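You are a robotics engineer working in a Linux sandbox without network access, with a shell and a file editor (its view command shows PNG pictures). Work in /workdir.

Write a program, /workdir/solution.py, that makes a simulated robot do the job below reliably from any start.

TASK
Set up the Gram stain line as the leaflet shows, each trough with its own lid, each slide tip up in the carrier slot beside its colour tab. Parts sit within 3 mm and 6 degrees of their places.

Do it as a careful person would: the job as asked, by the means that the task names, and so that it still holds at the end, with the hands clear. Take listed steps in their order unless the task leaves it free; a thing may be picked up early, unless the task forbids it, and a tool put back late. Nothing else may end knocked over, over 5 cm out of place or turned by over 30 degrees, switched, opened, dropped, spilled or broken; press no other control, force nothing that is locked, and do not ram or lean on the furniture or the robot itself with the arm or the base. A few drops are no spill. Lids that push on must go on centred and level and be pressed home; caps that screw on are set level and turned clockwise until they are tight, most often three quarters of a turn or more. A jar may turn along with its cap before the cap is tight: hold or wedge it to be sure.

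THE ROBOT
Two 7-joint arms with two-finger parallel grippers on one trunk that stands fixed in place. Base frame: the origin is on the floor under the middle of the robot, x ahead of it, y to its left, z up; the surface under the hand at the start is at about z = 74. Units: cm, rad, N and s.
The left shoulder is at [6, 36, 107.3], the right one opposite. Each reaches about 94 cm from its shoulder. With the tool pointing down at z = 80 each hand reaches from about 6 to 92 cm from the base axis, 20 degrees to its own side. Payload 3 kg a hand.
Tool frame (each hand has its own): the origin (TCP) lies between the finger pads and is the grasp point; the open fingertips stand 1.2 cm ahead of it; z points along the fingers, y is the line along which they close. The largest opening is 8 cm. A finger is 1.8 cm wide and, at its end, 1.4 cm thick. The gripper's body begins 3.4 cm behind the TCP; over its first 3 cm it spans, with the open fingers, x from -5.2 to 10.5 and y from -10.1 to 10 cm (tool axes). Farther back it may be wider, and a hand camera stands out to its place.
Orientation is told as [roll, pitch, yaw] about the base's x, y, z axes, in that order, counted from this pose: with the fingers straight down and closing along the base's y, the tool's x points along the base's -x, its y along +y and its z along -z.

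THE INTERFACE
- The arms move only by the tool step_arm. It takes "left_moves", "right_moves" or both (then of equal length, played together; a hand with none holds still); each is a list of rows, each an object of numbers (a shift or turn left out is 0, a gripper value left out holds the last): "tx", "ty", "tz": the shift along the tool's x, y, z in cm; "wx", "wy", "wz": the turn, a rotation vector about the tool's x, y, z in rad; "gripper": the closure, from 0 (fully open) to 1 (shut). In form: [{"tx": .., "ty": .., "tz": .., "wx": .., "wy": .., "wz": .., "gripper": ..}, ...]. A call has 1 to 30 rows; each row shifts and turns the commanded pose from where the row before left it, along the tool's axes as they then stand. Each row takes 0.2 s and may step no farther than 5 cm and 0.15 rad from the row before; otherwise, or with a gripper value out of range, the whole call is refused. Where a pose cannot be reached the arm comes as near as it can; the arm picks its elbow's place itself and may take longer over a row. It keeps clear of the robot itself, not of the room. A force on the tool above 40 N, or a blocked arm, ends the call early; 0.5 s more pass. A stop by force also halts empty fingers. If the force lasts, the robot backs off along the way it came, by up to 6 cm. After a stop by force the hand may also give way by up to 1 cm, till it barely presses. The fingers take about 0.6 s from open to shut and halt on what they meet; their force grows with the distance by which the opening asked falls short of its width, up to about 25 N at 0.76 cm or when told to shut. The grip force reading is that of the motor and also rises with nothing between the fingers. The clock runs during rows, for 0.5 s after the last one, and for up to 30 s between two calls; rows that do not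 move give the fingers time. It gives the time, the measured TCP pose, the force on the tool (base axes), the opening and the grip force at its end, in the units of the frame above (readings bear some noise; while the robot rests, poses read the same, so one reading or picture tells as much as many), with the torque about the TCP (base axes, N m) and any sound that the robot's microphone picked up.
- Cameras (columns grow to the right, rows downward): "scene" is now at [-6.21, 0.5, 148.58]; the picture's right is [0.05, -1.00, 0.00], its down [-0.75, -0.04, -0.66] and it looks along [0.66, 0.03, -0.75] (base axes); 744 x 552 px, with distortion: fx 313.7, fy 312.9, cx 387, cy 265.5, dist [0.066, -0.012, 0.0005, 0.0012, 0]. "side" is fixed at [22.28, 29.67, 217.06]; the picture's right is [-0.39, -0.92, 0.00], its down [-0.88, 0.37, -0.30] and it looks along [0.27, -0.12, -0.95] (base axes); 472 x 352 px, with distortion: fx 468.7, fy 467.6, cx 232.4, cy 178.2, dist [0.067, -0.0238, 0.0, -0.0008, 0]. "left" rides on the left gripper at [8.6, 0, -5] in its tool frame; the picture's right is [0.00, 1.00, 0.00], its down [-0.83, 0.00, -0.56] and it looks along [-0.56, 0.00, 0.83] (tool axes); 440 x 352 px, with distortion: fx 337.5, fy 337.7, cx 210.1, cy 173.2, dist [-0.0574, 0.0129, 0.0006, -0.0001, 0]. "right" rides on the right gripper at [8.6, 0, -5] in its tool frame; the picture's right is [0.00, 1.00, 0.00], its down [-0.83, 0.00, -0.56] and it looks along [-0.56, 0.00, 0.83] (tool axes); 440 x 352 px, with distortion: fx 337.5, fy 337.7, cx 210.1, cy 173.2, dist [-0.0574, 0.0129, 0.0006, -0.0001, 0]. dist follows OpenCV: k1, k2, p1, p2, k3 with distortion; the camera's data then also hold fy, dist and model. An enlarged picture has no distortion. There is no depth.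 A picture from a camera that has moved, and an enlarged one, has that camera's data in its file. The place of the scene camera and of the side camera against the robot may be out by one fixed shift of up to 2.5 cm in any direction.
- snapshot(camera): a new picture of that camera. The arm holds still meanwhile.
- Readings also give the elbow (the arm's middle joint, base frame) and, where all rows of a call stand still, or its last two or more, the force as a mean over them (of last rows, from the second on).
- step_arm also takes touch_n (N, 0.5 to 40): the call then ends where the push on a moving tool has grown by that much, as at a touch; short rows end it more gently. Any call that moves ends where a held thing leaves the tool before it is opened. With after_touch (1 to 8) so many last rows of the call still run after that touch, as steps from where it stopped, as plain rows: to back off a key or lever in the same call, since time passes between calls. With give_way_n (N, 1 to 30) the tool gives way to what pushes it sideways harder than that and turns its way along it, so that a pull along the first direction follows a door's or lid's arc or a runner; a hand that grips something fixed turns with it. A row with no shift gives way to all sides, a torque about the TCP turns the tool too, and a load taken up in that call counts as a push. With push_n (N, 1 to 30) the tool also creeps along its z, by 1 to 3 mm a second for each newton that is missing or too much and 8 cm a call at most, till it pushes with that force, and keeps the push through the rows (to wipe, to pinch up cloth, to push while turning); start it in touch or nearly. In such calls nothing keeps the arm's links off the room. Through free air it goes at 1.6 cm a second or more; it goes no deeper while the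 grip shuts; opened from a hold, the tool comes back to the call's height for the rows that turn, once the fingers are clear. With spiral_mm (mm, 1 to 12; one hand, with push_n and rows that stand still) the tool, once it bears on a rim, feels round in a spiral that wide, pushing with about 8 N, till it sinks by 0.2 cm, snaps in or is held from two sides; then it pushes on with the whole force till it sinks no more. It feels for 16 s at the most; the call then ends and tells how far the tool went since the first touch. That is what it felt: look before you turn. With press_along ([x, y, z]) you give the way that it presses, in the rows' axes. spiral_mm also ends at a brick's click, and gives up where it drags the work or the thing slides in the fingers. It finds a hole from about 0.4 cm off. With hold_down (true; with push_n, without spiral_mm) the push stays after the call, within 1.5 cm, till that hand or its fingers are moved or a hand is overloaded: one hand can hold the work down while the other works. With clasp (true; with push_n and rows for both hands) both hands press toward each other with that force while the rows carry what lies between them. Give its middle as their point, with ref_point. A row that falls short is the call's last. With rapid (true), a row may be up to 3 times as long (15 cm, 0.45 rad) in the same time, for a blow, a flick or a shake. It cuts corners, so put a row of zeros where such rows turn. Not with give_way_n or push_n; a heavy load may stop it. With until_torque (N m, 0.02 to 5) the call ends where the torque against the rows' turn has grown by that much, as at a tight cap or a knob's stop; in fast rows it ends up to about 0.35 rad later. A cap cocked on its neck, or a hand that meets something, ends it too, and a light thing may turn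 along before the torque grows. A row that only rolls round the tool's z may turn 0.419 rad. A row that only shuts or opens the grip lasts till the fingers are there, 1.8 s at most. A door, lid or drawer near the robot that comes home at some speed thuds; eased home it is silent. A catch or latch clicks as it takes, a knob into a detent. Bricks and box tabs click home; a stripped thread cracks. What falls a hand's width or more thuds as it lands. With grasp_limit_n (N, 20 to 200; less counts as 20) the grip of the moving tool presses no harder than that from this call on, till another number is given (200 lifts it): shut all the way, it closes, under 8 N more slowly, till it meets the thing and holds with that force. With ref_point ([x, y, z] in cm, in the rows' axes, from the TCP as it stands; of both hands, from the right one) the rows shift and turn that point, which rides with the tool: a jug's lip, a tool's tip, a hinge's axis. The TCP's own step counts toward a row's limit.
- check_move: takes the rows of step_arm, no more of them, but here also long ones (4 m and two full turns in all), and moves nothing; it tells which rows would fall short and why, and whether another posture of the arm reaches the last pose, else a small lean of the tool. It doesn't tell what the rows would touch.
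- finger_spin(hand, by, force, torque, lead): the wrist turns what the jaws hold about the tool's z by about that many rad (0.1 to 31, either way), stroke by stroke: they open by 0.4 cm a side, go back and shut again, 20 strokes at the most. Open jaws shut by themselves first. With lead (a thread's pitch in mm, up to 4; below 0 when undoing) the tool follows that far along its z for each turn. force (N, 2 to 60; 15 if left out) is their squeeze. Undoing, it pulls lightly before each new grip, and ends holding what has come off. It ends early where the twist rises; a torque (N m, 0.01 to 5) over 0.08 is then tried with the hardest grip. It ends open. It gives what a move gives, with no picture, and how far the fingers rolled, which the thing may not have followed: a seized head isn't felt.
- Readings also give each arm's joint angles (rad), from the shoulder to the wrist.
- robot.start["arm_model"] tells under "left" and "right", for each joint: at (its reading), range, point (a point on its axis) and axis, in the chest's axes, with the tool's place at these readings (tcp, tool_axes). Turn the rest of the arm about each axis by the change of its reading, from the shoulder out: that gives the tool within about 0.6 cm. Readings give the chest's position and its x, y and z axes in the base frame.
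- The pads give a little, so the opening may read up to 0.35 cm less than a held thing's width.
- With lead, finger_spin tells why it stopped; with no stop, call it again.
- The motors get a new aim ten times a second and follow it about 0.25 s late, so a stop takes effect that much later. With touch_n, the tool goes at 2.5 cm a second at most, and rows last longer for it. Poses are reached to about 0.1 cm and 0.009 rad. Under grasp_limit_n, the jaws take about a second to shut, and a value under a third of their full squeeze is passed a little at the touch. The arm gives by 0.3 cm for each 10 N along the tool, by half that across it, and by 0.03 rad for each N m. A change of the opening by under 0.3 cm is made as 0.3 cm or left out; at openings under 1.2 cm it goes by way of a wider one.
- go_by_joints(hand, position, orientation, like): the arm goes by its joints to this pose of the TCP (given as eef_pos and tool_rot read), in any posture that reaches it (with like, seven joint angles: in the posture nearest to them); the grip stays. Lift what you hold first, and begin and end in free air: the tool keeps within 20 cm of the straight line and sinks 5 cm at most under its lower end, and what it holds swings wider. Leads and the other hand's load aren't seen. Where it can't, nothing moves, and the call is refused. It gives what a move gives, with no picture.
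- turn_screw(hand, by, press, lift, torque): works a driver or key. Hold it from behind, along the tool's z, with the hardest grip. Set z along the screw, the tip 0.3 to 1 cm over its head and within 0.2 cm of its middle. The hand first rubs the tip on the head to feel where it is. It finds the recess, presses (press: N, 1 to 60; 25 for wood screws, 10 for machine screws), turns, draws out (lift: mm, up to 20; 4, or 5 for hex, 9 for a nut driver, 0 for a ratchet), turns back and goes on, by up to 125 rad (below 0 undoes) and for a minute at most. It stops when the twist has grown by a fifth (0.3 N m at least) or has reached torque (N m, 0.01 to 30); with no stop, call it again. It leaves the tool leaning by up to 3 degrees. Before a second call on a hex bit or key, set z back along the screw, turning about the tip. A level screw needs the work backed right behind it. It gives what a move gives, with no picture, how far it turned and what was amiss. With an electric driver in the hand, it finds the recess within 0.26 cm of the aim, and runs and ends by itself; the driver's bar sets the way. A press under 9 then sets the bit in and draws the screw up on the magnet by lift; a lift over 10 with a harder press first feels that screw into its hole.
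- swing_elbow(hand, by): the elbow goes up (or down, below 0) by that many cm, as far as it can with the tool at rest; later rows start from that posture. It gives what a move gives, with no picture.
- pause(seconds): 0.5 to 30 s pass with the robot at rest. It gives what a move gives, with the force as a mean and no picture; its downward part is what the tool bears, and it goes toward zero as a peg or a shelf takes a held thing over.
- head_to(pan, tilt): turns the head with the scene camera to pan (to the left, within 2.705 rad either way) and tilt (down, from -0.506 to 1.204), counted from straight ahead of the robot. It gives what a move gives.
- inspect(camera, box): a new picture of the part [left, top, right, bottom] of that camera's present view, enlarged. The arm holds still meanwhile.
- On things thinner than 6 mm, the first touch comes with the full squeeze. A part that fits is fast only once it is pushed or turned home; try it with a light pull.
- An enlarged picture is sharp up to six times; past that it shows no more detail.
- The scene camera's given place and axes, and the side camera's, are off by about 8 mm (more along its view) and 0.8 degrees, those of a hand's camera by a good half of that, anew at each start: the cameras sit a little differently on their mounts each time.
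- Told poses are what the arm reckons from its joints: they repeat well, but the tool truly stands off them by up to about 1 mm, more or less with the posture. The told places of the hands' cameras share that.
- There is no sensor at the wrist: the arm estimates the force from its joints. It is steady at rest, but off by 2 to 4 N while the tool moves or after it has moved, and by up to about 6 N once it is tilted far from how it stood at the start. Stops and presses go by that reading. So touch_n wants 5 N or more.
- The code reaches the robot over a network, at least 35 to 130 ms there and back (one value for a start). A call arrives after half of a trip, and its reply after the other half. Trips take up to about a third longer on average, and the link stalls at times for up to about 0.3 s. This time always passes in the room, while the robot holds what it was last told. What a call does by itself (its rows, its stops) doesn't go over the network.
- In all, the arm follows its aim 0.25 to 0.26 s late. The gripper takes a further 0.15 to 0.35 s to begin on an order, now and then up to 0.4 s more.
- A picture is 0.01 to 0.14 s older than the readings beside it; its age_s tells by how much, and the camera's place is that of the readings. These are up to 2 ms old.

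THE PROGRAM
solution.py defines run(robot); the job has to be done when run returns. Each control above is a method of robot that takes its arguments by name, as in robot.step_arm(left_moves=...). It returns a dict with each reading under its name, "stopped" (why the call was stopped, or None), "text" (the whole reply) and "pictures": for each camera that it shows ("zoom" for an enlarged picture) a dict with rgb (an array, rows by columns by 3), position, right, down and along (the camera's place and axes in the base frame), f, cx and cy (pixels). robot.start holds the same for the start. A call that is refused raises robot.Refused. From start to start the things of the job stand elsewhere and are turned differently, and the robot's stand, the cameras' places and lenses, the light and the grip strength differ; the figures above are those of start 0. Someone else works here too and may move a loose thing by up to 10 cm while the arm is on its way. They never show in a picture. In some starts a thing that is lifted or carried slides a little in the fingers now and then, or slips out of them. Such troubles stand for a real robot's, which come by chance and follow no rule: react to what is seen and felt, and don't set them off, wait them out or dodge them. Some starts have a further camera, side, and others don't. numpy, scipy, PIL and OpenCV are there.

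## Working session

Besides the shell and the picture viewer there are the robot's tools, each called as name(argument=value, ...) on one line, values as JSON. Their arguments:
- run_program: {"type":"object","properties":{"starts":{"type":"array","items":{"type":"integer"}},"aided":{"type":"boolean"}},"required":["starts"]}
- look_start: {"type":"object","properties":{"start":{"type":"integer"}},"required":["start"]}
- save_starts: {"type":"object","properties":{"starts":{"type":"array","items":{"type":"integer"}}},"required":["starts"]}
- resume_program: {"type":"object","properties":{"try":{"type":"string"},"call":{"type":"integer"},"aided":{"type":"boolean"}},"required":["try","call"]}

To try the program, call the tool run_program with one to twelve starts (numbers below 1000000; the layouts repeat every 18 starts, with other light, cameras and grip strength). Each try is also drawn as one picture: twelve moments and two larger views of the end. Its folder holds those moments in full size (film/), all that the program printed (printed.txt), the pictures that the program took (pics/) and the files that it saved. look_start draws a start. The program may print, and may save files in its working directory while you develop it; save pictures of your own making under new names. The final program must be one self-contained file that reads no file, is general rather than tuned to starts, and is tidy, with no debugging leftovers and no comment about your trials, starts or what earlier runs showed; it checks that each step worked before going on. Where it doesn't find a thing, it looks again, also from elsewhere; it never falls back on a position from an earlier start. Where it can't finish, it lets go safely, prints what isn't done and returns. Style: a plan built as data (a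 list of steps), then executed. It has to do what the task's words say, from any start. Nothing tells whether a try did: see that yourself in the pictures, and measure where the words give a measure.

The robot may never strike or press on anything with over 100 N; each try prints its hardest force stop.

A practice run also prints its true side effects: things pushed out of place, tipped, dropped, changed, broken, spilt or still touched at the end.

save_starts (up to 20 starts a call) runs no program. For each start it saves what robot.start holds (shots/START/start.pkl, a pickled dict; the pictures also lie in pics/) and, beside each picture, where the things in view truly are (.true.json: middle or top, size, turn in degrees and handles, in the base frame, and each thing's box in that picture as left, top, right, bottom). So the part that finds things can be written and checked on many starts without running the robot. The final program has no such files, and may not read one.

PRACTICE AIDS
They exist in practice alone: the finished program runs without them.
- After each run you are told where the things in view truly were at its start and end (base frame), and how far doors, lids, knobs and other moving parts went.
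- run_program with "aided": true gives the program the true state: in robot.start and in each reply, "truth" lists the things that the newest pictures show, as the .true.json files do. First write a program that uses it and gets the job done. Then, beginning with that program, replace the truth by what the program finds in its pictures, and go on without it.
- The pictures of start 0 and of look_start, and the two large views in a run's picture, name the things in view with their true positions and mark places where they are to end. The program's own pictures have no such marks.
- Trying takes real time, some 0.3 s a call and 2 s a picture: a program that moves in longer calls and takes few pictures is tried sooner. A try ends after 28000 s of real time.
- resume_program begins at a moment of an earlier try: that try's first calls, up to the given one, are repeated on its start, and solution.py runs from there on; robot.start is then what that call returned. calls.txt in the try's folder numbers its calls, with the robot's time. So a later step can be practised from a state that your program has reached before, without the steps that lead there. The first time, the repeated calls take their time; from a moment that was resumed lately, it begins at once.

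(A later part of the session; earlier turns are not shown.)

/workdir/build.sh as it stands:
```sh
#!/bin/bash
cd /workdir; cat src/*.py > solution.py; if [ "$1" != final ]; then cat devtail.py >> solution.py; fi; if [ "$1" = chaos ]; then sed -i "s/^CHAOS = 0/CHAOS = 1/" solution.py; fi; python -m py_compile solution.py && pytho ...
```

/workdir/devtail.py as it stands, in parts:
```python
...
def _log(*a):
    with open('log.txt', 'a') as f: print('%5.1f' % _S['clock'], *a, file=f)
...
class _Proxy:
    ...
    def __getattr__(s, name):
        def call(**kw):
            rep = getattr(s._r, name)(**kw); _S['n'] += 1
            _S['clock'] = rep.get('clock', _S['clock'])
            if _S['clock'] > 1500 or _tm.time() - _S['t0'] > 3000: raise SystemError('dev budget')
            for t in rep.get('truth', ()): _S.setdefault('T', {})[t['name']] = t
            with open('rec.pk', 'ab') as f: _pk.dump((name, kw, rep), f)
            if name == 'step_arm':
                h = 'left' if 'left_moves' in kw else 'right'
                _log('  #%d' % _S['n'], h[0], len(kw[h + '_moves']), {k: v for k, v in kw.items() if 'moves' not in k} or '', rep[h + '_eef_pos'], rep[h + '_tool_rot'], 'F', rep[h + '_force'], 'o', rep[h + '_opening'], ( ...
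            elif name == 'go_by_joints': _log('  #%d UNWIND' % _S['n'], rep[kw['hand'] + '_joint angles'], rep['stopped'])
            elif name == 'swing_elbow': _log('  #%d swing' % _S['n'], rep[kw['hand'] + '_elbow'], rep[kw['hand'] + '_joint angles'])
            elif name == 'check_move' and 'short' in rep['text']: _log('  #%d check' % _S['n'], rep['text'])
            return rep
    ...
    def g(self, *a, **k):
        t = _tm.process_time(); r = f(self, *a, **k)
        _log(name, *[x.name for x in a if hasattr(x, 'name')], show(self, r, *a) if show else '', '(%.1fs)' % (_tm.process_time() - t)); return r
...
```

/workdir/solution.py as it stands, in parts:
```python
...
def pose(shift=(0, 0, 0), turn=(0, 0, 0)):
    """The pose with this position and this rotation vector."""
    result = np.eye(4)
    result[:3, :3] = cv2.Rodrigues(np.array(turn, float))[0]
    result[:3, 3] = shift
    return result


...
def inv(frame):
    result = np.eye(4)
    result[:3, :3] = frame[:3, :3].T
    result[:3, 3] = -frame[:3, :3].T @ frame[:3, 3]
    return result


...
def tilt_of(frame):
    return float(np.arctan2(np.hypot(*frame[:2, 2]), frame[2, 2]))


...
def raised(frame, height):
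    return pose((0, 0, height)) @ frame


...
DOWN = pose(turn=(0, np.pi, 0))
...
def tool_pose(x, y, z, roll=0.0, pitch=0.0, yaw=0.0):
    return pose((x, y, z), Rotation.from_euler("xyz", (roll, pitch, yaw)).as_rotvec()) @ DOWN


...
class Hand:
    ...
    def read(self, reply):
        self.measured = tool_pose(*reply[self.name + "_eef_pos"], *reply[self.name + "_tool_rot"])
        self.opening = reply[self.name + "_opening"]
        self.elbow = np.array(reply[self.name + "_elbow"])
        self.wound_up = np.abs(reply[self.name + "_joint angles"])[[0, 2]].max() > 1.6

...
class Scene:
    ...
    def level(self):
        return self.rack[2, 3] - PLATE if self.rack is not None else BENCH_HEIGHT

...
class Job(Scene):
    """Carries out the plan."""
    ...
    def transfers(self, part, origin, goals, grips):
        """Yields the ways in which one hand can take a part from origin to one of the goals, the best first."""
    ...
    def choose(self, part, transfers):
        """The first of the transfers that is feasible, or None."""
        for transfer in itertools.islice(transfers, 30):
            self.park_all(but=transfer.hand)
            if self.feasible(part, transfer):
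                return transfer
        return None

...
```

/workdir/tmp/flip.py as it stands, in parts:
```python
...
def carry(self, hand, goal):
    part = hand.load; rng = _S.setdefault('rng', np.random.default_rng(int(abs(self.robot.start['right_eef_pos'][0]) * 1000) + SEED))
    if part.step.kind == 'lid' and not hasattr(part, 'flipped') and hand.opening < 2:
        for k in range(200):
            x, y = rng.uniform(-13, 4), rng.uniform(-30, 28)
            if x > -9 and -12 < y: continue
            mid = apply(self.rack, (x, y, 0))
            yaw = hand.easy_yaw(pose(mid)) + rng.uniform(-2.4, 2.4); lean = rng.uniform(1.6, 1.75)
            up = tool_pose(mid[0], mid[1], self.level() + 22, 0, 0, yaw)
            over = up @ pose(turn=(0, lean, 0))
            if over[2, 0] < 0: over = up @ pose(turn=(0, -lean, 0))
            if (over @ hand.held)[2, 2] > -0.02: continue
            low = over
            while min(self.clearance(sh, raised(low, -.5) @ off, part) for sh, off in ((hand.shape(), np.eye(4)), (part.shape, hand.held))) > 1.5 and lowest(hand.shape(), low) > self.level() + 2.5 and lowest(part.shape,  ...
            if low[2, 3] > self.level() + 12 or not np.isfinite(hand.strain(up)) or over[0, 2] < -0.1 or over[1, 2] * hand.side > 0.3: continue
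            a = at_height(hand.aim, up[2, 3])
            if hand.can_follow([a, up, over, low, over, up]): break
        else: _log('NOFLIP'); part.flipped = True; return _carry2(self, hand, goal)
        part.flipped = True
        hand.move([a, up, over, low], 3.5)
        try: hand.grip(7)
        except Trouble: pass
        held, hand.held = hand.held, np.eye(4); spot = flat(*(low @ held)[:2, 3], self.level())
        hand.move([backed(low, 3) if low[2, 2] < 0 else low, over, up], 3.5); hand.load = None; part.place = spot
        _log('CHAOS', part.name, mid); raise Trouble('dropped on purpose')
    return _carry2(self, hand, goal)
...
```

View /workdir/runs/033_start96/film.png

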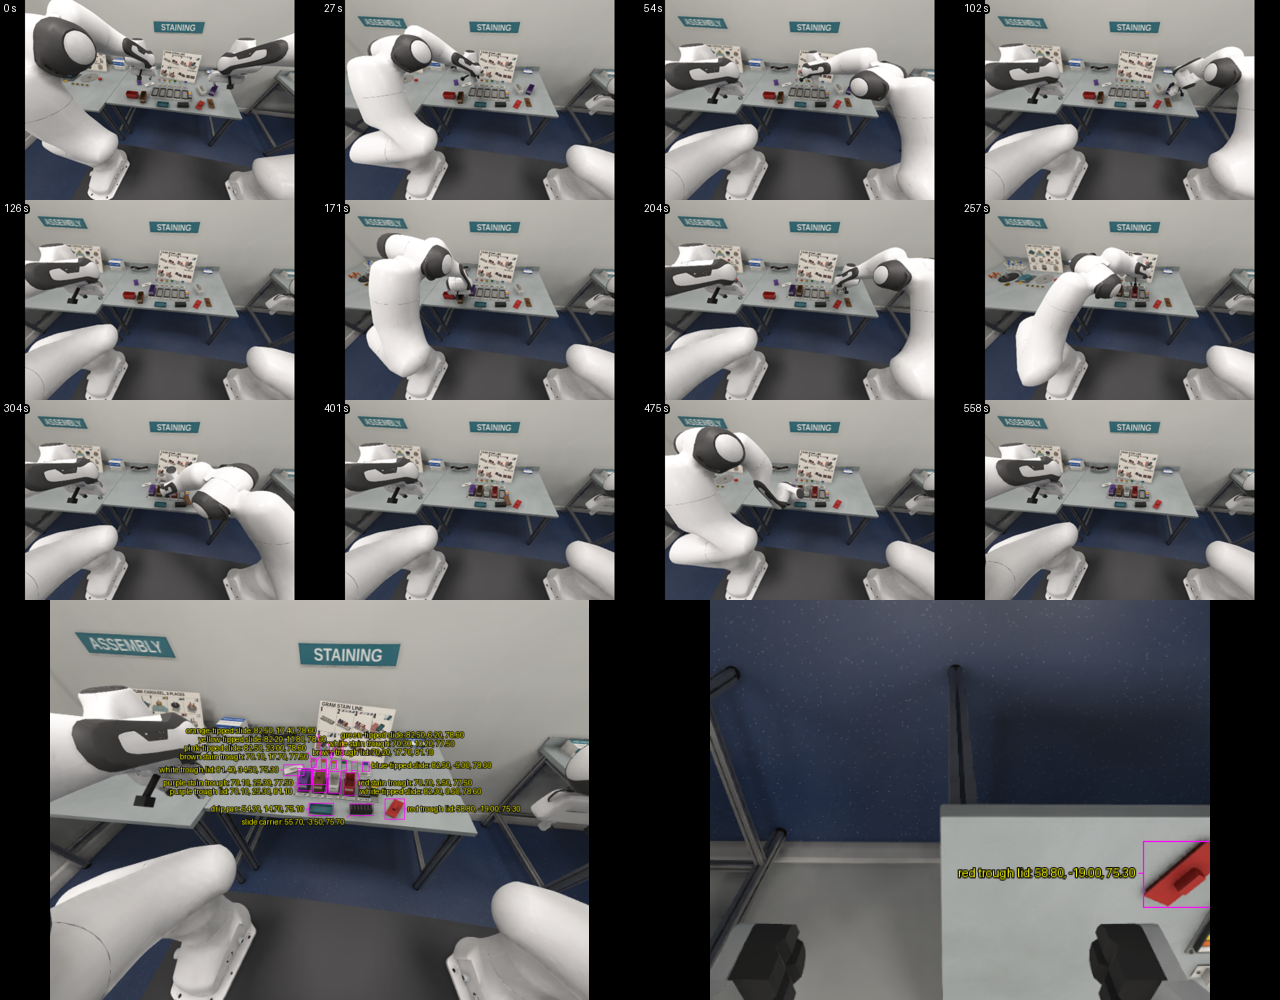

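```bash
cd /workdir && cat >> tmp/flip.py <<'E'
_nt = Job.next_transfer
def next_transfer(self, part, seat):
    if part.step.kind == 'lid' and not hasattr(part, 'flipped'):
        up = tool_pose(0, 0, 0, 0, 0, 0); over = up @ pose(turn=(0, 1.65, 0))
        if over[2, 0] < 0: over = up @ pose(turn=(0, -1.65, 0))
        grips = [g for g in part.kind.rescues if g.width > 4 and tilt_of(g.tcp @ DOWN) < 0.85 and (over @ inv(g.tcp))[2, 2] < -0.6]
        t = self.choose(part, self.transfers(part, part.place, [raised(part.place, 5)], grips))
        if t: return t._replace(goal=seat)
        part.flipped = True; _log('NOFLIP grip')
    return _nt(self, part, seat)
Job.next_transfer = next_transfer
_feas = Job.feasible
Job.feasible = lambda self, part, t: _feas(self, part, t._replace(goal=raised(part.place, 5)) if part.step.kind == 'lid' and not hasattr(part, 'flipped') else t)
E
sed -i 's/ and hand.opening < 2:/:/; s/\[2, 2\] > -0.02: continue/[2, 2] > -0.5: continue/' tmp/flip.py
sed -i 's/if low\[2, 3\] > self.level() + 12/if low[2, 3] > self.level() + 15/' tmp/flip.py
./build.sh && (echo "SEED = 1"; cat tmp/flip.py) >> solution.py && sed -i "s/_S\['clock'\] > 1500/_S['clock'] > 2500/; s/_S\['t0'\] > 3000/_S['t0'] > 4000/" solution.py devtail.py && python -m py_compile solution.py
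```

```text
(no output)
```

run_program(starts=[5,10,14], aided=true)

```text
start 5: the program ran to its end; ended at 395 s after 208 calls; force stops 0; side effects: none; picture: runs/034_start5/film.png
truly, at the start (base frame, cm): purple stain trough middle [75.6, -47.7, 77.0], turned -104.0 degrees; purple trough lid middle [81.9, 39.9, 75.3], turned -57.0 degrees; brown stain trough middle [54.2, 24.9, 77.0], turned 51.0 degrees; brown trough lid middle [57.5, -47.9, 75.3], turned -1.0 degrees; white stain trough middle [71.5, -36.1, 77.0], turned -77.0 degrees; white trough lid middle [72.5, 20.6, 75.3], turned -103.0 degrees; red stain trough middle [56.5, 42.3, 77.0], turned -35.0 degrees; red trough lid middle [51.2, -33.3, 75.3], turned -159.0 degrees; drip pan middle [50.9, 10.4, 75.1], turned 15.0 degrees; slide carrier middle [51.9, -7.6, 75.7], turned 1.0 degrees; green-tipped slide middle [77.6, -8.8, 78.6], turned -90.0 degrees; pink-tipped slide middle [77.5, 8.0, 78.6], turned -90.0 degrees; blue-tipped slide middle [77.6, -20.0, 78.6], turned -90.0 degrees; yellow-tipped slide middle [77.3, -3.2, 78.6], turned -90.0 degrees; orange-tipped slide middle [77.5, 2.4, 78.6], turned -90.0 degrees; white-tipped slide middle [77.3, -14.4, 78.6], turned -90.0 degrees
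truly, at the end (base frame, cm): purple stain trough middle [65.1, 10.4, 77.5], turned -90.0 degrees; purple trough lid middle [65.1, 10.3, 81.1], turned -90.0 degrees; brown stain trough middle [65.2, 2.7, 77.5], turned 90.0 degrees; brown trough lid middle [65.3, 2.7, 81.1], turned -90.0 degrees; white stain trough middle [65.2, -4.8, 77.5], turned -90.0 degrees; white trough lid middle [65.2, -4.9, 81.1], turned -90.0 degrees; red stain trough middle [65.2, -12.5, 77.5], turned -90.0 degrees; red trough lid middle [65.2, -12.5, 81.1], turned 90.0 degrees; drip pan middle [50.9, 10.4, 75.1], turned 15.0 degrees; slide carrier middle [51.9, -7.6, 75.7], turned 1.0 degrees; green-tipped slide middle [77.6, -8.8, 78.6], turned -90.0 degrees; pink-tipped slide middle [77.5, 8.0, 78.6], turned -90.0 degrees; blue-tipped slide middle [77.6, -20.0, 78.6], turned -90.0 degrees; yellow-tipped slide middle [77.3, -3.2, 78.6], turned -90.0 degrees; orange-tipped slide middle [77.5, 2.4, 78.6], turned -90.0 degrees; white-tipped slide middle [77.3, -14.4, 78.6], turned -90.0 degrees
white trough: it slipped out of the right hand
The stain line is set up.
clock 394.8 real 515 calls 208

start 10: the program ran to its end; ended at 427 s after 231 calls; force stops 0; side effects: none; picture: runs/034_start10/film.png
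truly, at the start (base frame, cm): purple stain trough middle [61.0, -47.0, 77.0], turned -117.0 degrees; purple trough lid middle [67.9, 34.7, 75.3], turned 155.0 degrees; brown stain trough middle [50.5, 22.8, 77.0], turned -89.0 degrees; brown trough lid middle [49.3, -45.2, 75.3], turned 167.0 degrees; white stain trough middle [70.7, -33.4, 77.0], turned 12.0 degrees; white trough lid middle [78.2, 16.6, 75.3], turned -94.0 degrees; red stain trough middle [54.2, 41.2, 77.0], turned -138.0 degrees; red trough lid middle [49.7, -28.8, 75.3], turned 47.0 degrees; drip pan middle [47.5, 4.0, 75.1], turned -18.0 degrees; slide carrier middle [47.7, -15.2, 75.7], turned -177.0 degrees; green-tipped slide middle [72.5, -8.8, 78.6], turned -90.0 degrees; pink-tipped slide middle [72.5, 8.0, 78.6], turned -90.0 degrees; blue-tipped slide middle [72.5, -20.0, 78.6], turned -90.0 degrees; yellow-tipped slide middle [72.3, -3.2, 78.6], turned -90.0 degrees; orange-tipped slide middle [72.5, 2.4, 78.6], turned -90.0 degrees; white-tipped slide middle [72.3, -14.4, 78.6], turned -90.0 degrees
truly, at the end (base frame, cm): purple stain trough middle [60.2, 10.3, 77.5], turned -90.0 degrees; purple trough lid middle [60.2, 10.3, 81.1], turned -90.0 degrees; brown stain trough middle [60.2, 2.7, 77.5], turned -90.0 degrees; brown trough lid middle [60.2, 2.8, 81.1], turned 90.0 degrees; white stain trough middle [60.2, -4.9, 77.5], turned -90.0 degrees; white trough lid middle [60.1, -4.9, 81.1], turned -90.0 degrees; red stain trough middle [60.2, -12.5, 77.5], turned -89.0 degrees; red trough lid middle [60.2, -12.5, 81.1], turned 90.0 degrees; drip pan middle [47.5, 4.0, 75.1], turned -18.0 degrees; slide carrier middle [47.7, -15.2, 75.7], turned -177.0 degrees; green-tipped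 slide middle [72.5, -8.8, 78.6], turned -90.0 degrees; pink-tipped slide middle [72.5, 8.0, 78.6], turned -90.0 degrees; blue-tipped slide middle [72.5, -20.0, 78.6], turned -90.0 degrees; yellow-tipped slide middle [72.3, -3.2, 78.6], turned -90.0 degrees; orange-tipped slide middle [72.5, 2.4, 78.6], turned -90.0 degrees; white-tipped slide middle [72.3, -14.4, 78.6], turned -90.0 degrees
purple lid: it slipped out of the left hand
purple lid: the fingers did not close on it
The stain line is set up.
clock 427.0 real 558 calls 231

start 14: the program ran to its end; ended at 462 s after 230 calls; force stops 0; side effects: none; picture: runs/034_start14/film.png
truly, at the start (base frame, cm): purple stain trough middle [67.8, -34.9, 77.0], turned -55.0 degrees; purple trough lid middle [72.6, 51.6, 75.3], turned 76.0 degrees; brown stain trough middle [51.0, 35.3, 77.0], turned -101.0 degrees; brown trough lid middle [52.0, -28.9, 75.3], turned -79.0 degrees; white stain trough middle [66.6, -17.2, 77.0], turned -80.0 degrees; white trough lid middle [66.5, 36.4, 75.3], turned 73.0 degrees; red stain trough middle [53.5, 50.7, 77.0], turned -96.0 degrees; red trough lid middle [45.6, -16.3, 75.3], turned 169.0 degrees; drip pan middle [45.9, 23.1, 75.1], turned -174.0 degrees; slide carrier middle [45.9, 2.5, 75.7], turned -60.0 degrees; green-tipped slide middle [72.5, 6.2, 78.6], turned -90.0 degrees; pink-tipped slide middle [72.5, 23.0, 78.6], turned -90.0 degrees; blue-tipped slide middle [72.5, -5.0, 78.6], turned -90.0 degrees; yellow-tipped slide middle [72.2, 11.8, 78.6], turned -90.0 degrees; orange-tipped slide middle [72.5, 17.4, 78.6], turned -90.0 degrees; white-tipped slide middle [72.3, 0.6, 78.6], turned -90.0 degrees
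truly, at the end (base frame, cm): purple stain trough middle [60.1, 25.3, 77.5], turned -90.0 degrees; purple trough lid middle [60.2, 25.3, 81.1], turned 90.0 degrees; brown stain trough middle [60.2, 17.7, 77.5], turned -90.0 degrees; brown trough lid middle [60.2, 17.7, 81.1], turned -90.0 degrees; white stain trough middle [60.2, 10.2, 77.5], turned -90.0 degrees; white trough lid middle [60.3, 10.1, 81.1], turned 90.0 degrees; red stain trough middle [60.3, 2.5, 77.5], turned -90.0 degrees; red trough lid middle [60.3, 2.4, 81.1], turned 90.0 degrees; drip pan middle [45.9, 23.1, 75.1], turned -174.0 degrees; slide carrier middle [45.9, 2.5, 75.7], turned -60.0 degrees; green-tipped slide middle [72.5, 6.2, 78.6], turned -90.0 degrees; pink-tipped slide middle [72.5, 23.0, 78.6], turned -90.0 degrees; blue-tipped slide middle [72.5, -5.0, 78.6], turned -90.0 degrees; yellow-tipped slide middle [72.2, 11.8, 78.6], turned -90.0 degrees; orange-tipped slide middle [72.5, 17.4, 78.6], turned -90.0 degrees; white-tipped slide middle [72.3, 0.6, 78.6], turned -90.0 degrees
red trough: it is not where it was
brown lid: it slipped out of the right hand
The stain line is set up.
clock 461.5 real 653 calls 230
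```

```bash
cd /workdir && for r in 034_start5 034_start10 034_start14; do grep -c NOFLIP runs/$r/log.txt; grep -A2 -E "choose purple lid" runs/$r/log.txt | head -4 | cut -c1-160; grep -B12 -m1 -E "choose purple lid" runs/$r/log.txt | grep '#' | tail -1 | cut -c1-120; done; sed -n 1,60p src/d_hand.py | head -80; grep -n "MOST_LEAN" src/*.py
```

```text
4
266.5 choose purple lid None (0.0s)
266.5 NOFLIP grip
266.5 choose purple lid ('left', 1.4, '[64.40 10.24 82.32|0.000 -0.100 0.002]', '[81.20 39.41 76.52|0.000 -0.100 0.575]') (0.8s)
272.8   #143 l 16  [80.36, 39.07, 84.39] [0.003, -0.098, 0.576] F [-0.4, -0.4, 0.1] o 2.58   
266.5   #140 l 7  [61.84, -12.53, 87.76] [-0.003, 0.003, 0.002] F [-1.4, -0.3, -1.4] o 5.98   
4
209.7 choose purple lid None (0.0s)
209.7 NOFLIP grip
209.7 choose purple lid ('left', 1.4, '[60.22 10.41 82.14|0.000 -0.000 0.004]', '[67.94 34.76 76.34|0.000 -0.000 -2.007]') (0.5s)
216.6   #120 l 20  [67.83, 34.77, 84.43] [-0.002, -0.002, -2.007] F [0.6, -2.3, -0.7] o 2.59   
209.7   #117 l 7  [60.2, -12.5, 87.59] [-0.003, 0.001, 0.0] F [0.1, -1.6, -2.0] o 5.98   
4
255.2 choose purple lid None (0.0s)
255.2 NOFLIP grip
255.2 choose purple lid ('left', 1.4, '[60.24 25.28 82.24|0.000 -0.000 0.004]', '[72.61 51.67 76.44|0.000 -0.000 -0.237]') (0.6s)
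261.4   #138 l 15  [72.61, 51.67, 84.66] [0.005, 0.003, -0.238] F [1.2, -2.0, -1.5] o 2.58   
255.2   #135 l 7  [60.07, 2.47, 87.67] [0.002, 0.0, 0.0] F [1.0, 0.7, -1.7] o 5.96   
# ---------------------------------------------------------------- moving

DOWN = pose(turn=(0, np.pi, 0))
CAMERA_MOUNT = pose((8.615, 0, -5), (0, -0.5968, 0)) @ flat(0, 0, 0, np.pi / 2)
FULL_OPENING = 8.0
TOUCH = 7.0
MOST_LEAN = 1.12


class Trouble(Exception):
    """Something did not go as it should."""


def tool_pose(x, y, z, roll=0.0, pitch=0.0, yaw=0.0):
    return pose((x, y, z), Rotation.from_euler("xyz", (roll, pitch, yaw)).as_rotvec()) @ DOWN


def leaning_pose(coordinates):
    """The tool pose with these coordinates: its position, its lean about x and y, and its twist about its own axis."""
    return pose(coordinates[:3], (*coordinates[3:5], 0)) @ flat(0, 0, 0, coordinates[5]) @ DOWN


def backed(tool, distance):
    return tool @ pose((0, 0, -distance))


def closure(opening):
    return float(np.clip(1 - opening / FULL_OPENING, 0, 1))


def rows_between(poses):
    steps = [inv(before) @ after for before, after in zip(poses, poses[1:])]
    return [dict(zip(("tx", "ty", "tz", "wx", "wy", "wz"), map(float, (*step[:3, 3], *turn_of(step)))))
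            for step in steps]


@lru_cache(maxsize=None)
def gripper_shape(opening):
    return Shape(PALM.blocks + finger_blocks(opening))


class Camera:
    """What is known about one camera: how it sits on its mount and how it shows the bench."""

    def __init__(self):
        self.correction = np.eye(4)
        self.bench_colour = np.ones(3)

    def view(self, picture):
        return View(picture, self.correction, self.bench_colour)

    def balance(self, picture, points):
        """Takes the prevailing light colour at these points for that of the bench."""
        view = View(picture, self.correction, np.ones(3))
        pixels = view.project(points)
        colours = view.sample(pixels, 1.5)[view.contains(pixels)]
        if len(colours) < 20:
            return
        chosen = colours[colours.sum(1) >= np.median(colours.sum(1))]
        for tolerance in (0.5, 0.25, 0.15):
src/d_hand.py:7:MOST_LEAN = 1.12
src/d_hand.py:107:        if -tool[2, 2] < np.cos(MOST_LEAN):
src/g_job.py:58:        return [grip for grip in grips if tilt_of(part.place @ grip.tcp @ DOWN) < MOST_LEAN
```

```bash
cd /workdir && OMP_NUM_THREADS=1 ./py tmp/dumpstate.py 034_start5:140 034_start10:117 034_start14:135 032_start96:112 && python - <<'E'
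s=open('tmp/flip.py').read()
s=s.replace("if over[2, 0] < 0: over = up @ pose(turn=(0, -lean, 0))","if over[2, 0] > 0: over = up @ pose(turn=(0, -lean, 0))")
s=s.replace("if over[2, 0] < 0: over = up @ pose(turn=(0, -1.65, 0))","if over[2, 0] > 0: over = up @ pose(turn=(0, -1.65, 0))")
s=s.replace("lean = rng.uniform(1.6, 1.75)","lean = rng.uniform(1.35, 1.6)")
s=s.replace("self.level() + 22","self.level() + 26").replace("self.level() + 15 or","self.level() + 22 or").replace(" or over[0, 2] < -0.1 or over[1, 2] * hand.side > 0.3","")
s=s.replace("tilt_of(g.tcp @ DOWN) < 0.85","tilt_of(g.tcp @ DOWN) < 1.08")
open('tmp/flip.py','w').write(s)
E
./build.sh && (cat tmp/states.py; echo "SEED = 1"; cat tmp/flip.py) >> solution.py && python -m py_compile solution.py; cat tmp/flip.py
```

```text
034_start10:117 117 step_arm 209.7 [('trough', 'red'), ('lid', 'purple'), ('lid', 'brown'), ('lid', 'white'), ('lid', 'red'), ('drip pan', 'teal'), ('carrier', 'black'), ('slide', 'white'), ('slide', 'orange'), ('slide', 'yellow'), ('slide', 'blue'), ('slide', 'pink'), ('slide', 'green')]
034_start5:140 140 step_arm 266.5 [('trough', 'red'), ('lid', 'purple'), ('lid', 'brown'), ('lid', 'white'), ('lid', 'red'), ('drip pan', 'teal'), ('carrier', 'black'), ('slide', 'white'), ('slide', 'orange'), ('slide', 'yellow'), ('slide', 'blue'), ('slide', 'pink'), ('slide', 'green')]
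034_start14:135 135 step_arm 255.2 [('trough', 'red'), ('lid', 'purple'), ('lid', 'brown'), ('lid', 'white'), ('lid', 'red'), ('drip pan', 'teal'), ('carrier', 'black'), ('slide', 'white'), ('slide', 'orange'), ('slide', 'yellow'), ('slide', 'blue'), ('slide', 'pink'), ('slide', 'green')]
032_start96:112 112 step_arm 216.3 [('trough', 'red'), ('lid', 'purple'), ('lid', 'brown'), ('lid', 'white'), ('lid', 'red'), ('drip pan', 'teal'), ('carrier', 'black'), ('slide', 'white'), ('slide', 'orange'), ('slide', 'yellow'), ('slide', 'blue'), ('slide', 'pink'), ('slide', 'green')]
# test hook: every lid is let fall upside down once
_carry2 = Job.carry
def carry(self, hand, goal):
    part = hand.load; rng = _S.setdefault('rng', np.random.default_rng(int(abs(self.robot.start['right_eef_pos'][0]) * 1000) + SEED))
    if part.step.kind == 'lid' and not hasattr(part, 'flipped'):
        for k in range(200):
            x, y = rng.uniform(-13, 4), rng.uniform(-30, 28)
            if x > -9 and -12 < y: continue
            mid = apply(self.rack, (x, y, 0))
            yaw = hand.easy_yaw(pose(mid)) + rng.uniform(-2.4, 2.4); lean = rng.uniform(1.35, 1.6)
            up = tool_pose(mid[0], mid[1], self.level() + 26, 0, 0, yaw)
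            over = up @ pose(turn=(0, lean, 0))
            if over[2, 0] > 0: over = up @ pose(turn=(0, -lean, 0))
            if (over @ hand.held)[2, 2] > -0.5: continue
            low = over
            while min(self.clearance(sh, raised(low, -.5) @ off, part) for sh, off in ((hand.shape(), np.eye(4)), (part.shape, hand.held))) > 1.5 and lowest(hand.shape(), low) > self.level() + 2.5 and lowest(part.shape, low @ hand.held) > self.level() + 2: low = raised(low, -.5)
            if low[2, 3] > self.level() + 22 or not np.isfinite(hand.strain(up)): continue
            a = at_height(hand.aim, up[2, 3])
            if hand.can_follow([a, up, over, low, over, up]): break
        else: _log('NOFLIP'); part.flipped = True; return _carry2(self, hand, goal)
        part.flipped = True
        hand.move([a, up, over, low], 3.5)
        try: hand.grip(7)
        except Trouble: pass
        held, hand.held = hand.held, np.eye(4); spot = flat(*(low @ held)[:2, 3], self.level())
        hand.move([backed(low, 3) if low[2, 2] < 0 else low, over, up], 3.5); hand.load = None; part.place = spot
        _log('CHAOS', part.name, mid); raise Trouble('dropped on purpose')
    return _carry2(self, hand, goal)
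Job.carry = carry
_do2 = Job.do_step
def do_step(self, part):
    if part.step.kind not in ('trough', 'lid'): part.seated = True; part.place = part.place
    else: _do2(self, part)
Job.do_step = do_step
Job.review = lambda self: self.park_all()
_nt = Job.next_transfer
def next_transfer(self, part, seat):
    if part.step.kind == 'lid' and not hasattr(part, 'flipped'):
        up = tool_pose(0, 0, 0, 0, 0, 0); over = up @ pose(turn=(0, 1.65, 0))
        if over[2, 0] > 0: over = up @ pose(turn=(0, -1.65, 0))
        grips = [g for g in part.kind.rescues if g.width > 4 and tilt_of(g.tcp @ DOWN) < 1.08 and (over @ inv(g.tcp))[2, 2] < -0.6]
        t = self.choose(part, self.transfers(part, part.place, [raised(part.place, 5)], grips))
        if t: return t._replace(goal=seat)
        part.flipped = True; _log('NOFLIP grip')
    return _nt(self, part, seat)
Job.next_transfer = next_transfer
_feas = Job.feasible
Job.feasible = lambda self, part, t: _feas(self, part, t._replace(goal=raised(part.place, 5)) if part.step.kind == 'lid' and not hasattr(part, 'flipped') else t)
```

resume_program(try="034_start10", call=117, aided=true)

```text
start 10: the program ran to its end; ended at 407 s after 114 calls; force stops 0; side effects: none; picture: runs/035_start10/film.png
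truly, at the start (base frame, cm): purple stain trough middle [61.0, -47.0, 77.0], turned -117.0 degrees; purple trough lid middle [67.9, 34.7, 75.3], turned 155.0 degrees; brown stain trough middle [50.5, 22.8, 77.0], turned -89.0 degrees; brown trough lid middle [49.3, -45.2, 75.3], turned 167.0 degrees; white stain trough middle [70.7, -33.4, 77.0], turned 12.0 degrees; white trough lid middle [78.2, 16.6, 75.3], turned -94.0 degrees; red stain trough middle [54.2, 41.2, 77.0], turned -138.0 degrees; red trough lid middle [49.7, -28.8, 75.3], turned 47.0 degrees; drip pan middle [47.5, 4.0, 75.1], turned -18.0 degrees; slide carrier middle [47.7, -15.2, 75.7], turned -177.0 degrees; green-tipped slide middle [72.5, -8.8, 78.6], turned -90.0 degrees; pink-tipped slide middle [72.5, 8.0, 78.6], turned -90.0 degrees; blue-tipped slide middle [72.5, -20.0, 78.6], turned -90.0 degrees; yellow-tipped slide middle [72.3, -3.2, 78.6], turned -90.0 degrees; orange-tipped slide middle [72.5, 2.4, 78.6], turned -90.0 degrees; white-tipped slide middle [72.3, -14.4, 78.6], turned -90.0 degrees
truly, at the end (base frame, cm): purple stain trough middle [60.2, 10.3, 77.5], turned -90.0 degrees; purple trough lid middle [60.1, 10.2, 81.1], turned -90.0 degrees; brown stain trough middle [60.3, 2.7, 77.5], turned -90.0 degrees; brown trough lid middle [60.2, 2.8, 81.1], turned 90.0 degrees; white stain trough middle [60.2, -4.9, 77.5], turned -90.0 degrees; white trough lid middle [60.2, -4.9, 81.1], turned -90.0 degrees; red stain trough middle [60.2, -12.6, 77.5], turned -90.0 degrees; red trough lid middle [60.2, -12.6, 81.1], turned 90.0 degrees; drip pan middle [47.5, 4.0, 75.1], turned -18.0 degrees; slide carrier middle [47.7, -15.2, 75.7], turned -177.0 degrees; green-tipped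 slide middle [72.5, -8.8, 78.6], turned -90.0 degrees; pink-tipped slide middle [72.5, 8.0, 78.6], turned -90.0 degrees; blue-tipped slide middle [72.5, -20.0, 78.6], turned -90.0 degrees; yellow-tipped slide middle [72.3, -3.2, 78.6], turned -90.0 degrees; orange-tipped slide middle [72.5, 2.4, 78.6], turned -90.0 degrees; white-tipped slide middle [72.3, -14.4, 78.6], turned -90.0 degrees
red trough: it slipped out of the left hand
brown lid: the fingers did not close on it
The stain line is set up.
clock 407.1 real 494 calls 114
```

```bash
cd /workdir && cut -c1-200 runs/035_start10/log.txt | grep -vE "settle|track|fit " | head -90
```

```text
  0.0 choose red trough ('left', 4.8, '[60.31 -12.39 79.69|0.000 -0.000 0.004]', '[60.21 -12.50 79.58|-0.003 -0.003 0.003]') (1.9s)
213.4   #3 l 4  [60.21, -12.39, 87.59] [-0.004, 0.002, 0.0] F [-0.5, -0.9, -2.4] o 5.98   
217.7   #6 l 17 {'touch_n': 7.0} [60.23, -12.46, 79.63] [0.005, 0.002, 0.009] F [-1.1, -0.1, 1.0] o 5.98   
219.4   #7 l 1 {'grasp_limit_n': 200} [60.23, -12.46, 79.61] [0.005, 0.002, 0.009] F [-1.3, -0.1, 0.9] o 4.76   
219.4 pick red trough (True, '[60.25 -12.39 74.30|-0.006 -0.003 -3.133]', 'TRUE [60.2, -12.5, 77.5] yaw -90.0 tilt 0 z [74.5, 80.5]') (0.4s)
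221.5   #9 l 8  [60.25, -12.43, 83.55] [-0.002, -0.005, 0.009] F [0.8, -1.2, -1.3] o 0.0 the held thing left the tool; th  
222.5   #10 l 1  [60.25, -12.42, 83.57] [-0.002, -0.005, 0.009] F [0.8, -1.2, -1.0] o 1.19   
224.5   #11 l 7  [60.19, -12.44, 91.58] [-0.002, -0.005, 0.009] F [1.6, -0.7, -0.9] o 1.19   
224.5 release left red trough ('[60.24 -12.43 78.22|0.002 0.004 -3.132]', 'TRUE [60.2, -12.6, 77.5] yaw -90.0 tilt 0 z [74.5, 80.5]') (0.0s)
224.5 recover left red trough  (0.0s)
224.5   #12 check right hand would fall short: row 7, 8, 9, 10, 11, 12 (row 7: the arm would meet the other arm; short by 5.1 cm and 0.087 rad; no clear posture reaches the last pose from here)
224.5   #13 check right hand would fall short: row 6, 7, 8, 9, 10, 11, 12 (row 6: the arm would meet the other arm; short by 0.8 cm and 0.017 rad; no clear posture reaches the last pose from here; it 
224.5   #14 check right hand would fall short: row 7, 8, 9, 10, 11, 12 (row 7: the arm would meet the other arm; short by 0.3 cm and 0.0 rad; no clear posture reaches the last pose from here; it does 
224.5   #15 check right hand would fall short: row 7, 8, 9, 10, 11 (row 7: the arm would meet the other arm; short by 0.6 cm and 0.0 rad; no clear posture reaches the last pose from here; it does with
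224.5   #16 check right hand would fall short: row 8, 9, 10 (row 8: the arm would meet the other arm; short by 1.6 cm and 0.017 rad; no clear posture reaches the last pose from here; it does with the 
224.5   #17 check right hand would fall short: row 6, 7, 8, 9, 10, 11 (row 6: the arm would meet the other arm; short by 1.6 cm and 0.017 rad; no clear posture reaches the last pose from here)
224.5   #18 check right hand would fall short: row 16, 17, 18 (row 16: the arm would meet the other arm; short by 2.8 cm and 0.122 rad; no clear posture reaches the last pose from here; it does with t
229.6   #20 l 19  [32.01, 49.97, 104.06] [0.002, 0.0, 0.0] F [0.4, -1.9, -0.2] o 7.98   
231.0   #21 swing [-11.1, 32.1, 134.79] [-0.309, -0.819, -0.182, 2.854, -0.15, 1.101, -0.365]
235.5   #22 r 19  [63.41, -21.77, 90.23] [0.002, -0.299, 1.894] F [0.7, 0.1, -0.5] o 7.98   
239.1   #25 r 14  [65.7, -12.1, 92.62] [0.002, 0.0, -3.084] F [0.2, 0.4, 0.2] o 7.98   
239.1 IDENT red trough 2 target [ 60.24 -12.43  76.89] (array([ 60.13, -12.57,  77.42]), 'tilt 0') TRUE [60.2, -12.6, 77.5] yaw -90.0 tilt 0 z [74.5, 80.5] (7s)
239.1 find_again red trough [60.13 -12.55 74.42|0.008 -0.001 -0.002] (7.6s)
239.1 choose purple lid None (0.1s)
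239.1 NOFLIP grip
253.3   #27 r 29  [31.88, -49.79, 104.1] [0.002, -0.007, -0.005] F [-0.5, 1.0, 0.7] o 7.98   
253.3 choose purple lid ('left', 1.4, '[60.22 10.41 82.14|0.000 -0.000 0.004]', '[67.94 34.76 76.34|0.000 -0.000 -2.007]') (0.7s)
258.4   #29 l 20  [67.95, 34.83, 84.22] [-0.003, -0.002, -2.006] F [0.5, 0.6, -1.2] o 2.66   
263.1   #32 l 16 {'touch_n': 7.0} [67.9, 34.64, 76.31] [0.004, 0.002, -2.004] F [0.0, -1.4, -0.2] o 2.66   
264.1   #33 l 1 {'grasp_limit_n': 200} [67.9, 34.63, 76.31] [0.004, 0.002, -2.004] F [0.0, -1.5, -0.2] o 1.33   
264.1 pick purple lid (True, '[67.96 34.71 73.80|-0.002 0.001 1.141]', 'TRUE [67.9, 34.6, 75.3] yaw 155.0 tilt 0 z [74.0, 76.6]') (0.9s)
270.1   #35 l 25  [60.19, 10.4, 84.79] [0.0, 0.0, -0.002] F [1.7, -0.1, -0.9] o 1.33   
270.1 check_hold left ('[60.26 10.43 82.28|-0.001 0.003 -3.139]', 'TRUE [60.2, 10.3, 83.8] yaw -90.0 tilt 0 z [82.4, 85.1]') (0.2s)
271.8   #37 l 4 {'touch_n': 7.0} [60.22, 10.36, 83.58] [0.0, 0.009, -0.002] F [0.1, -2.0, -0.2] o 1.33   
271.8 check_hold left ('[60.27 10.40 81.05|-0.001 -0.005 -3.139]', 'TRUE [60.2, 10.3, 82.6] yaw -90.0 tilt 0 z [81.2, 83.9]') (0.1s)
275.2   #39 l 10 {'touch_n': 7.0} [60.15, 10.29, 82.14] [0.0, 0.0, 0.007] F [0.6, -0.2, 0.6] o 1.33 the force on the tool changed by  
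276.4   #40 l 1  [60.15, 10.29, 82.13] [0.0, 0.0, 0.007] F [0.6, -0.2, -0.1] o 2.55   
278.4   #41 l 7  [60.18, 10.36, 90.16] [0.0, 0.0, 0.007] F [-0.5, -1.8, 0.4] o 2.55   
278.4 release left purple lid ('[60.13 10.28 79.60|0.001 0.003 -3.131]', 'TRUE [60.1, 10.2, 81.1] yaw -90.0 tilt 0 z [79.8, 82.4]') (0.0s)
278.4 inspect_seat purple lid (True, '[60.22 10.41 79.69|0.000 0.000 0.004]') (1.0s)
278.4 choose brown lid None (0.0s)
278.4 NOFLIP grip
283.2   #43 l 15  [32.06, 50.15, 103.78] [-0.004, 0.002, -0.003] F [0.6, -1.8, -2.1] o 8.01   
284.8   #44 swing [-10.31, 30.92, 135.2] [-0.365, -0.801, -0.133, 2.855, -0.105, 1.089, -0.41]
284.8 choose brown lid ('right', 1.4, '[60.25 2.81 82.14|0.000 -0.000 0.004]', '[49.66 -45.05 76.34|0.000 -0.000 1.353]') (0.5s)
288.5   #46 r 14  [49.75, -44.9, 84.53] [-0.002, -0.006, 1.349] F [1.0, 0.0, 1.0] o 2.62   
293.3   #49 r 17 {'touch_n': 7.0} [49.37, -45.08, 76.29] [-0.003, 0.003, 1.348] F [0.9, -0.2, 2.0] o 2.62   
294.7   #50 r 1 {'grasp_limit_n': 200} [49.36, -45.09, 76.28] [-0.003, 0.003, 1.348] F [1.4, -0.4, 1.7] o 0.0   
295.7   #51 r 1  [49.37, -45.09, 76.29] [-0.003, 0.003, 1.348] F [1.2, -0.1, 1.8] o 1.19   
297.7   #52 r 7  [49.26, -45.07, 84.31] [-0.003, 0.003, 1.348] F [0.2, 0.4, 1.3] o 1.19   
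297.7 release right brown lid ('[49.27 -45.15 73.88|0.000 0.000 1.348]', 'TRUE [54.2, -51.8, 75.3] yaw 161.0 tilt 0 z [74.0, 76.6]') (0.0s)
297.7 recover right brown lid  (0.0s)
301.1   #53 r 14  [32.03, -49.85, 103.93] [-0.002, 0.0, 0.005] F [0.6, 0.3, 0.0] o 8.01   
305.4   #56 r 16  [54.06, -46.08, 90.87] [0.0, -0.007, -1.523] F [0.1, 1.7, 1.6] o 8.01   
309.0   #59 r 14  [49.03, -50.39, 90.86] [0.0, -0.002, -0.234] F [2.4, 1.3, 1.4] o 8.01   
312.8   #62 r 15  [52.23, -56.6, 90.98] [0.0, 0.003, 1.17] F [0.8, 0.8, 0.5] o 8.01   
316.4   #65 r 14  [58.63, -55.04, 90.91] [-0.002, 0.004, 2.477] F [0.6, -0.4, 0.8] o 8.01   
316.4 IDENT brown lid 4 target [ 54.27 -51.65  75.19] (array([ 54.09, -51.83,  75.25]), 'tilt 0') TRUE [54.2, -51.8, 75.3] yaw 161.0 tilt 0 z [74.0, 76.6] (7s)
316.4 find_again brown lid [54.10 -51.83 73.89|0.000 0.000 1.231] (7.6s)
316.4 choose brown lid ('right', 1.4, '[60.25 2.81 82.14|0.000 -0.000 0.004]', '[54.10 -51.83 76.34|0.000 -0.000 1.231]') (0.5s)
327.3   #68 r 13  [54.14, -51.76, 84.32] [0.001, -0.003, 1.232] F [0.5, -0.1, 1.0] o 2.59   
331.9   #71 r 16 {'touch_n': 7.0} [54.25, -51.72, 76.37] [-0.002, 0.005, 1.224] F [0.4, 0.1, 1.1] o 2.59   
333.1   #72 r 1 {'grasp_limit_n': 200} [54.25, -51.72, 76.37] [-0.002, 0.005, 1.225] F [0.7, -0.1, 0.8] o 1.33   
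333.1 pick brown lid (True, '[54.11 -51.79 73.85|-0.000 -0.000 1.225]', 'TRUE [54.2, -51.8, 75.3] yaw 160.0 tilt 0 z [74.0, 76.6]') (0.8s)
339.0   #74 r 24  [60.23, 2.83, 84.64] [0.002, 0.005, 0.005] F [1.8, 0.4, 0.4] o 1.33   
339.0 check_hold right ('[60.12 2.83 82.12|0.003 -0.000 0.008]', 'TRUE [60.1, 2.8, 83.6] yaw 91.0 tilt 0 z [82.3, 84.9]') (0.1s)
340.6   #76 r 4 {'touch_n': 7.0} [60.32, 2.81, 83.62] [-0.005, 0.006, 0.002] F [0.6, -0.3, -0.2] o 1.33   
340.6 check_hold right ('[60.23 2.84 81.10|-0.003 -0.000 0.002]', 'TRUE [60.2, 2.8, 82.5] yaw 90.0 tilt 0 z [81.2, 83.9]') (0.1s)
344.2   #78 r 10 {'touch_n': 7.0} [60.33, 2.79, 82.18] [-0.004, 0.006, 0.002] F [0.3, -0.6, 0.9] o 1.33 the force on the tool changed by  
345.4   #79 r 1  [60.33, 2.79, 82.18] [-0.005, 0.006, 0.002] F [0.2, -0.3, 0.7] o 2.55   
347.4   #80 r 7  [60.32, 2.75, 90.18] [-0.004, 0.006, 0.002] F [0.9, -0.9, 1.2] o 2.55   
347.4 release right brown lid ('[60.29 2.81 79.71|-0.004 0.001 0.002]', 'TRUE [60.2, 2.8, 81.1] yaw 90.0 tilt 0 z [79.8, 82.4]') (0.0s)
347.4 inspect_seat brown lid (True, '[60.25 2.81 79.69|0.000 0.000 0.004]') (1.1s)
347.4 choose white lid None (0.1s)
347.4 NOFLIP grip
352.9   #82 r 17  [32.11, -49.91, 104.03] [0.002, 0.0, 0.003] F [0.0, 0.2, 1.7] o 8.01   
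352.9 choose white lid ('left', 1.4, '[59.48 -4.79 82.14|0.000 -0.000 0.004]', '[77.29 16.81 76.34|-0.000 -0.000 -0.053]') (0.4s)
357.2   #84 l 17  [77.2, 16.78, 84.13] [-0.004, 0.005, -0.054] F [-0.3, -1.7, -1.4] o 2.59   
361.7   #87 l 16 {'touch_n': 7.0} [77.42, 16.7, 76.26] [-0.003, 0.003, -0.061] F [1.6, -1.1, 0.6] o 2.59   
362.9   #88 l 1 {'grasp_limit_n': 200} [77.42, 16.7, 76.26] [-0.003, 0.003, -0.061] F [1.7, -1.1, 0.6] o 1.33   
362.9 pick white lid (True, '[78.20 16.71 73.81|-0.001 -0.000 -0.061]', 'TRUE [78.2, 16.6, 75.3] yaw -94.0 tilt 0 z [74.0, 76.6]') (0.7s)
367.3   #90 l 17  [59.42, -4.82, 85.66] [-0.003, 0.002, -0.002] F [-0.1, -0.1, -1.5] o 1.33   
367.3 check_hold left ('[60.21 -4.77 83.21|-0.002 -0.003 -0.001]', 'TRUE [60.1, -4.9, 84.7] yaw -90.0 tilt 0 z [83.4, 86.0]') (0.1s)
369.3   #92 l 6 {'touch_n': 7.0} [59.53, -4.83, 83.54] [-0.002, 0.002, 0.007] F [-0.6, -0.1, 0.8] o 1.33   
369.3 check_hold left ('[60.30 -4.78 81.12|-0.000 -0.002 0.008]', 'TRUE [60.3, -4.9, 82.6] yaw -90.0 tilt 0 z [81.3, 83.9]') (0.1s)
372.8   #94 l 10 {'touch_n': 7.0} [59.48, -4.88, 82.07] [-0.002, 0.004, 0.007] F [0.9, -1.1, 1.2] o 1.33 the force on the tool changed by  
373.8   #95 l 1  [59.48, -4.88, 82.06] [-0.002, 0.004, 0.007] F [1.1, -1.2, 0.6] o 2.55   
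375.8   #96 l 7  [59.49, -4.89, 90.05] [-0.002, 0.004, 0.007] F [0.7, 0.5, -0.9] o 2.55   
375.8 release left white lid ('[60.18 -4.87 79.61|-0.002 -0.000 0.008]', 'TRUE [60.2, -4.9, 81.1] yaw -90.0 tilt 0 z [79.8, 82.4]') (0.0s)
375.8 inspect_seat white lid (True, '[60.28 -4.79 79.69|0.000 0.000 0.004]') (1.0s)
```

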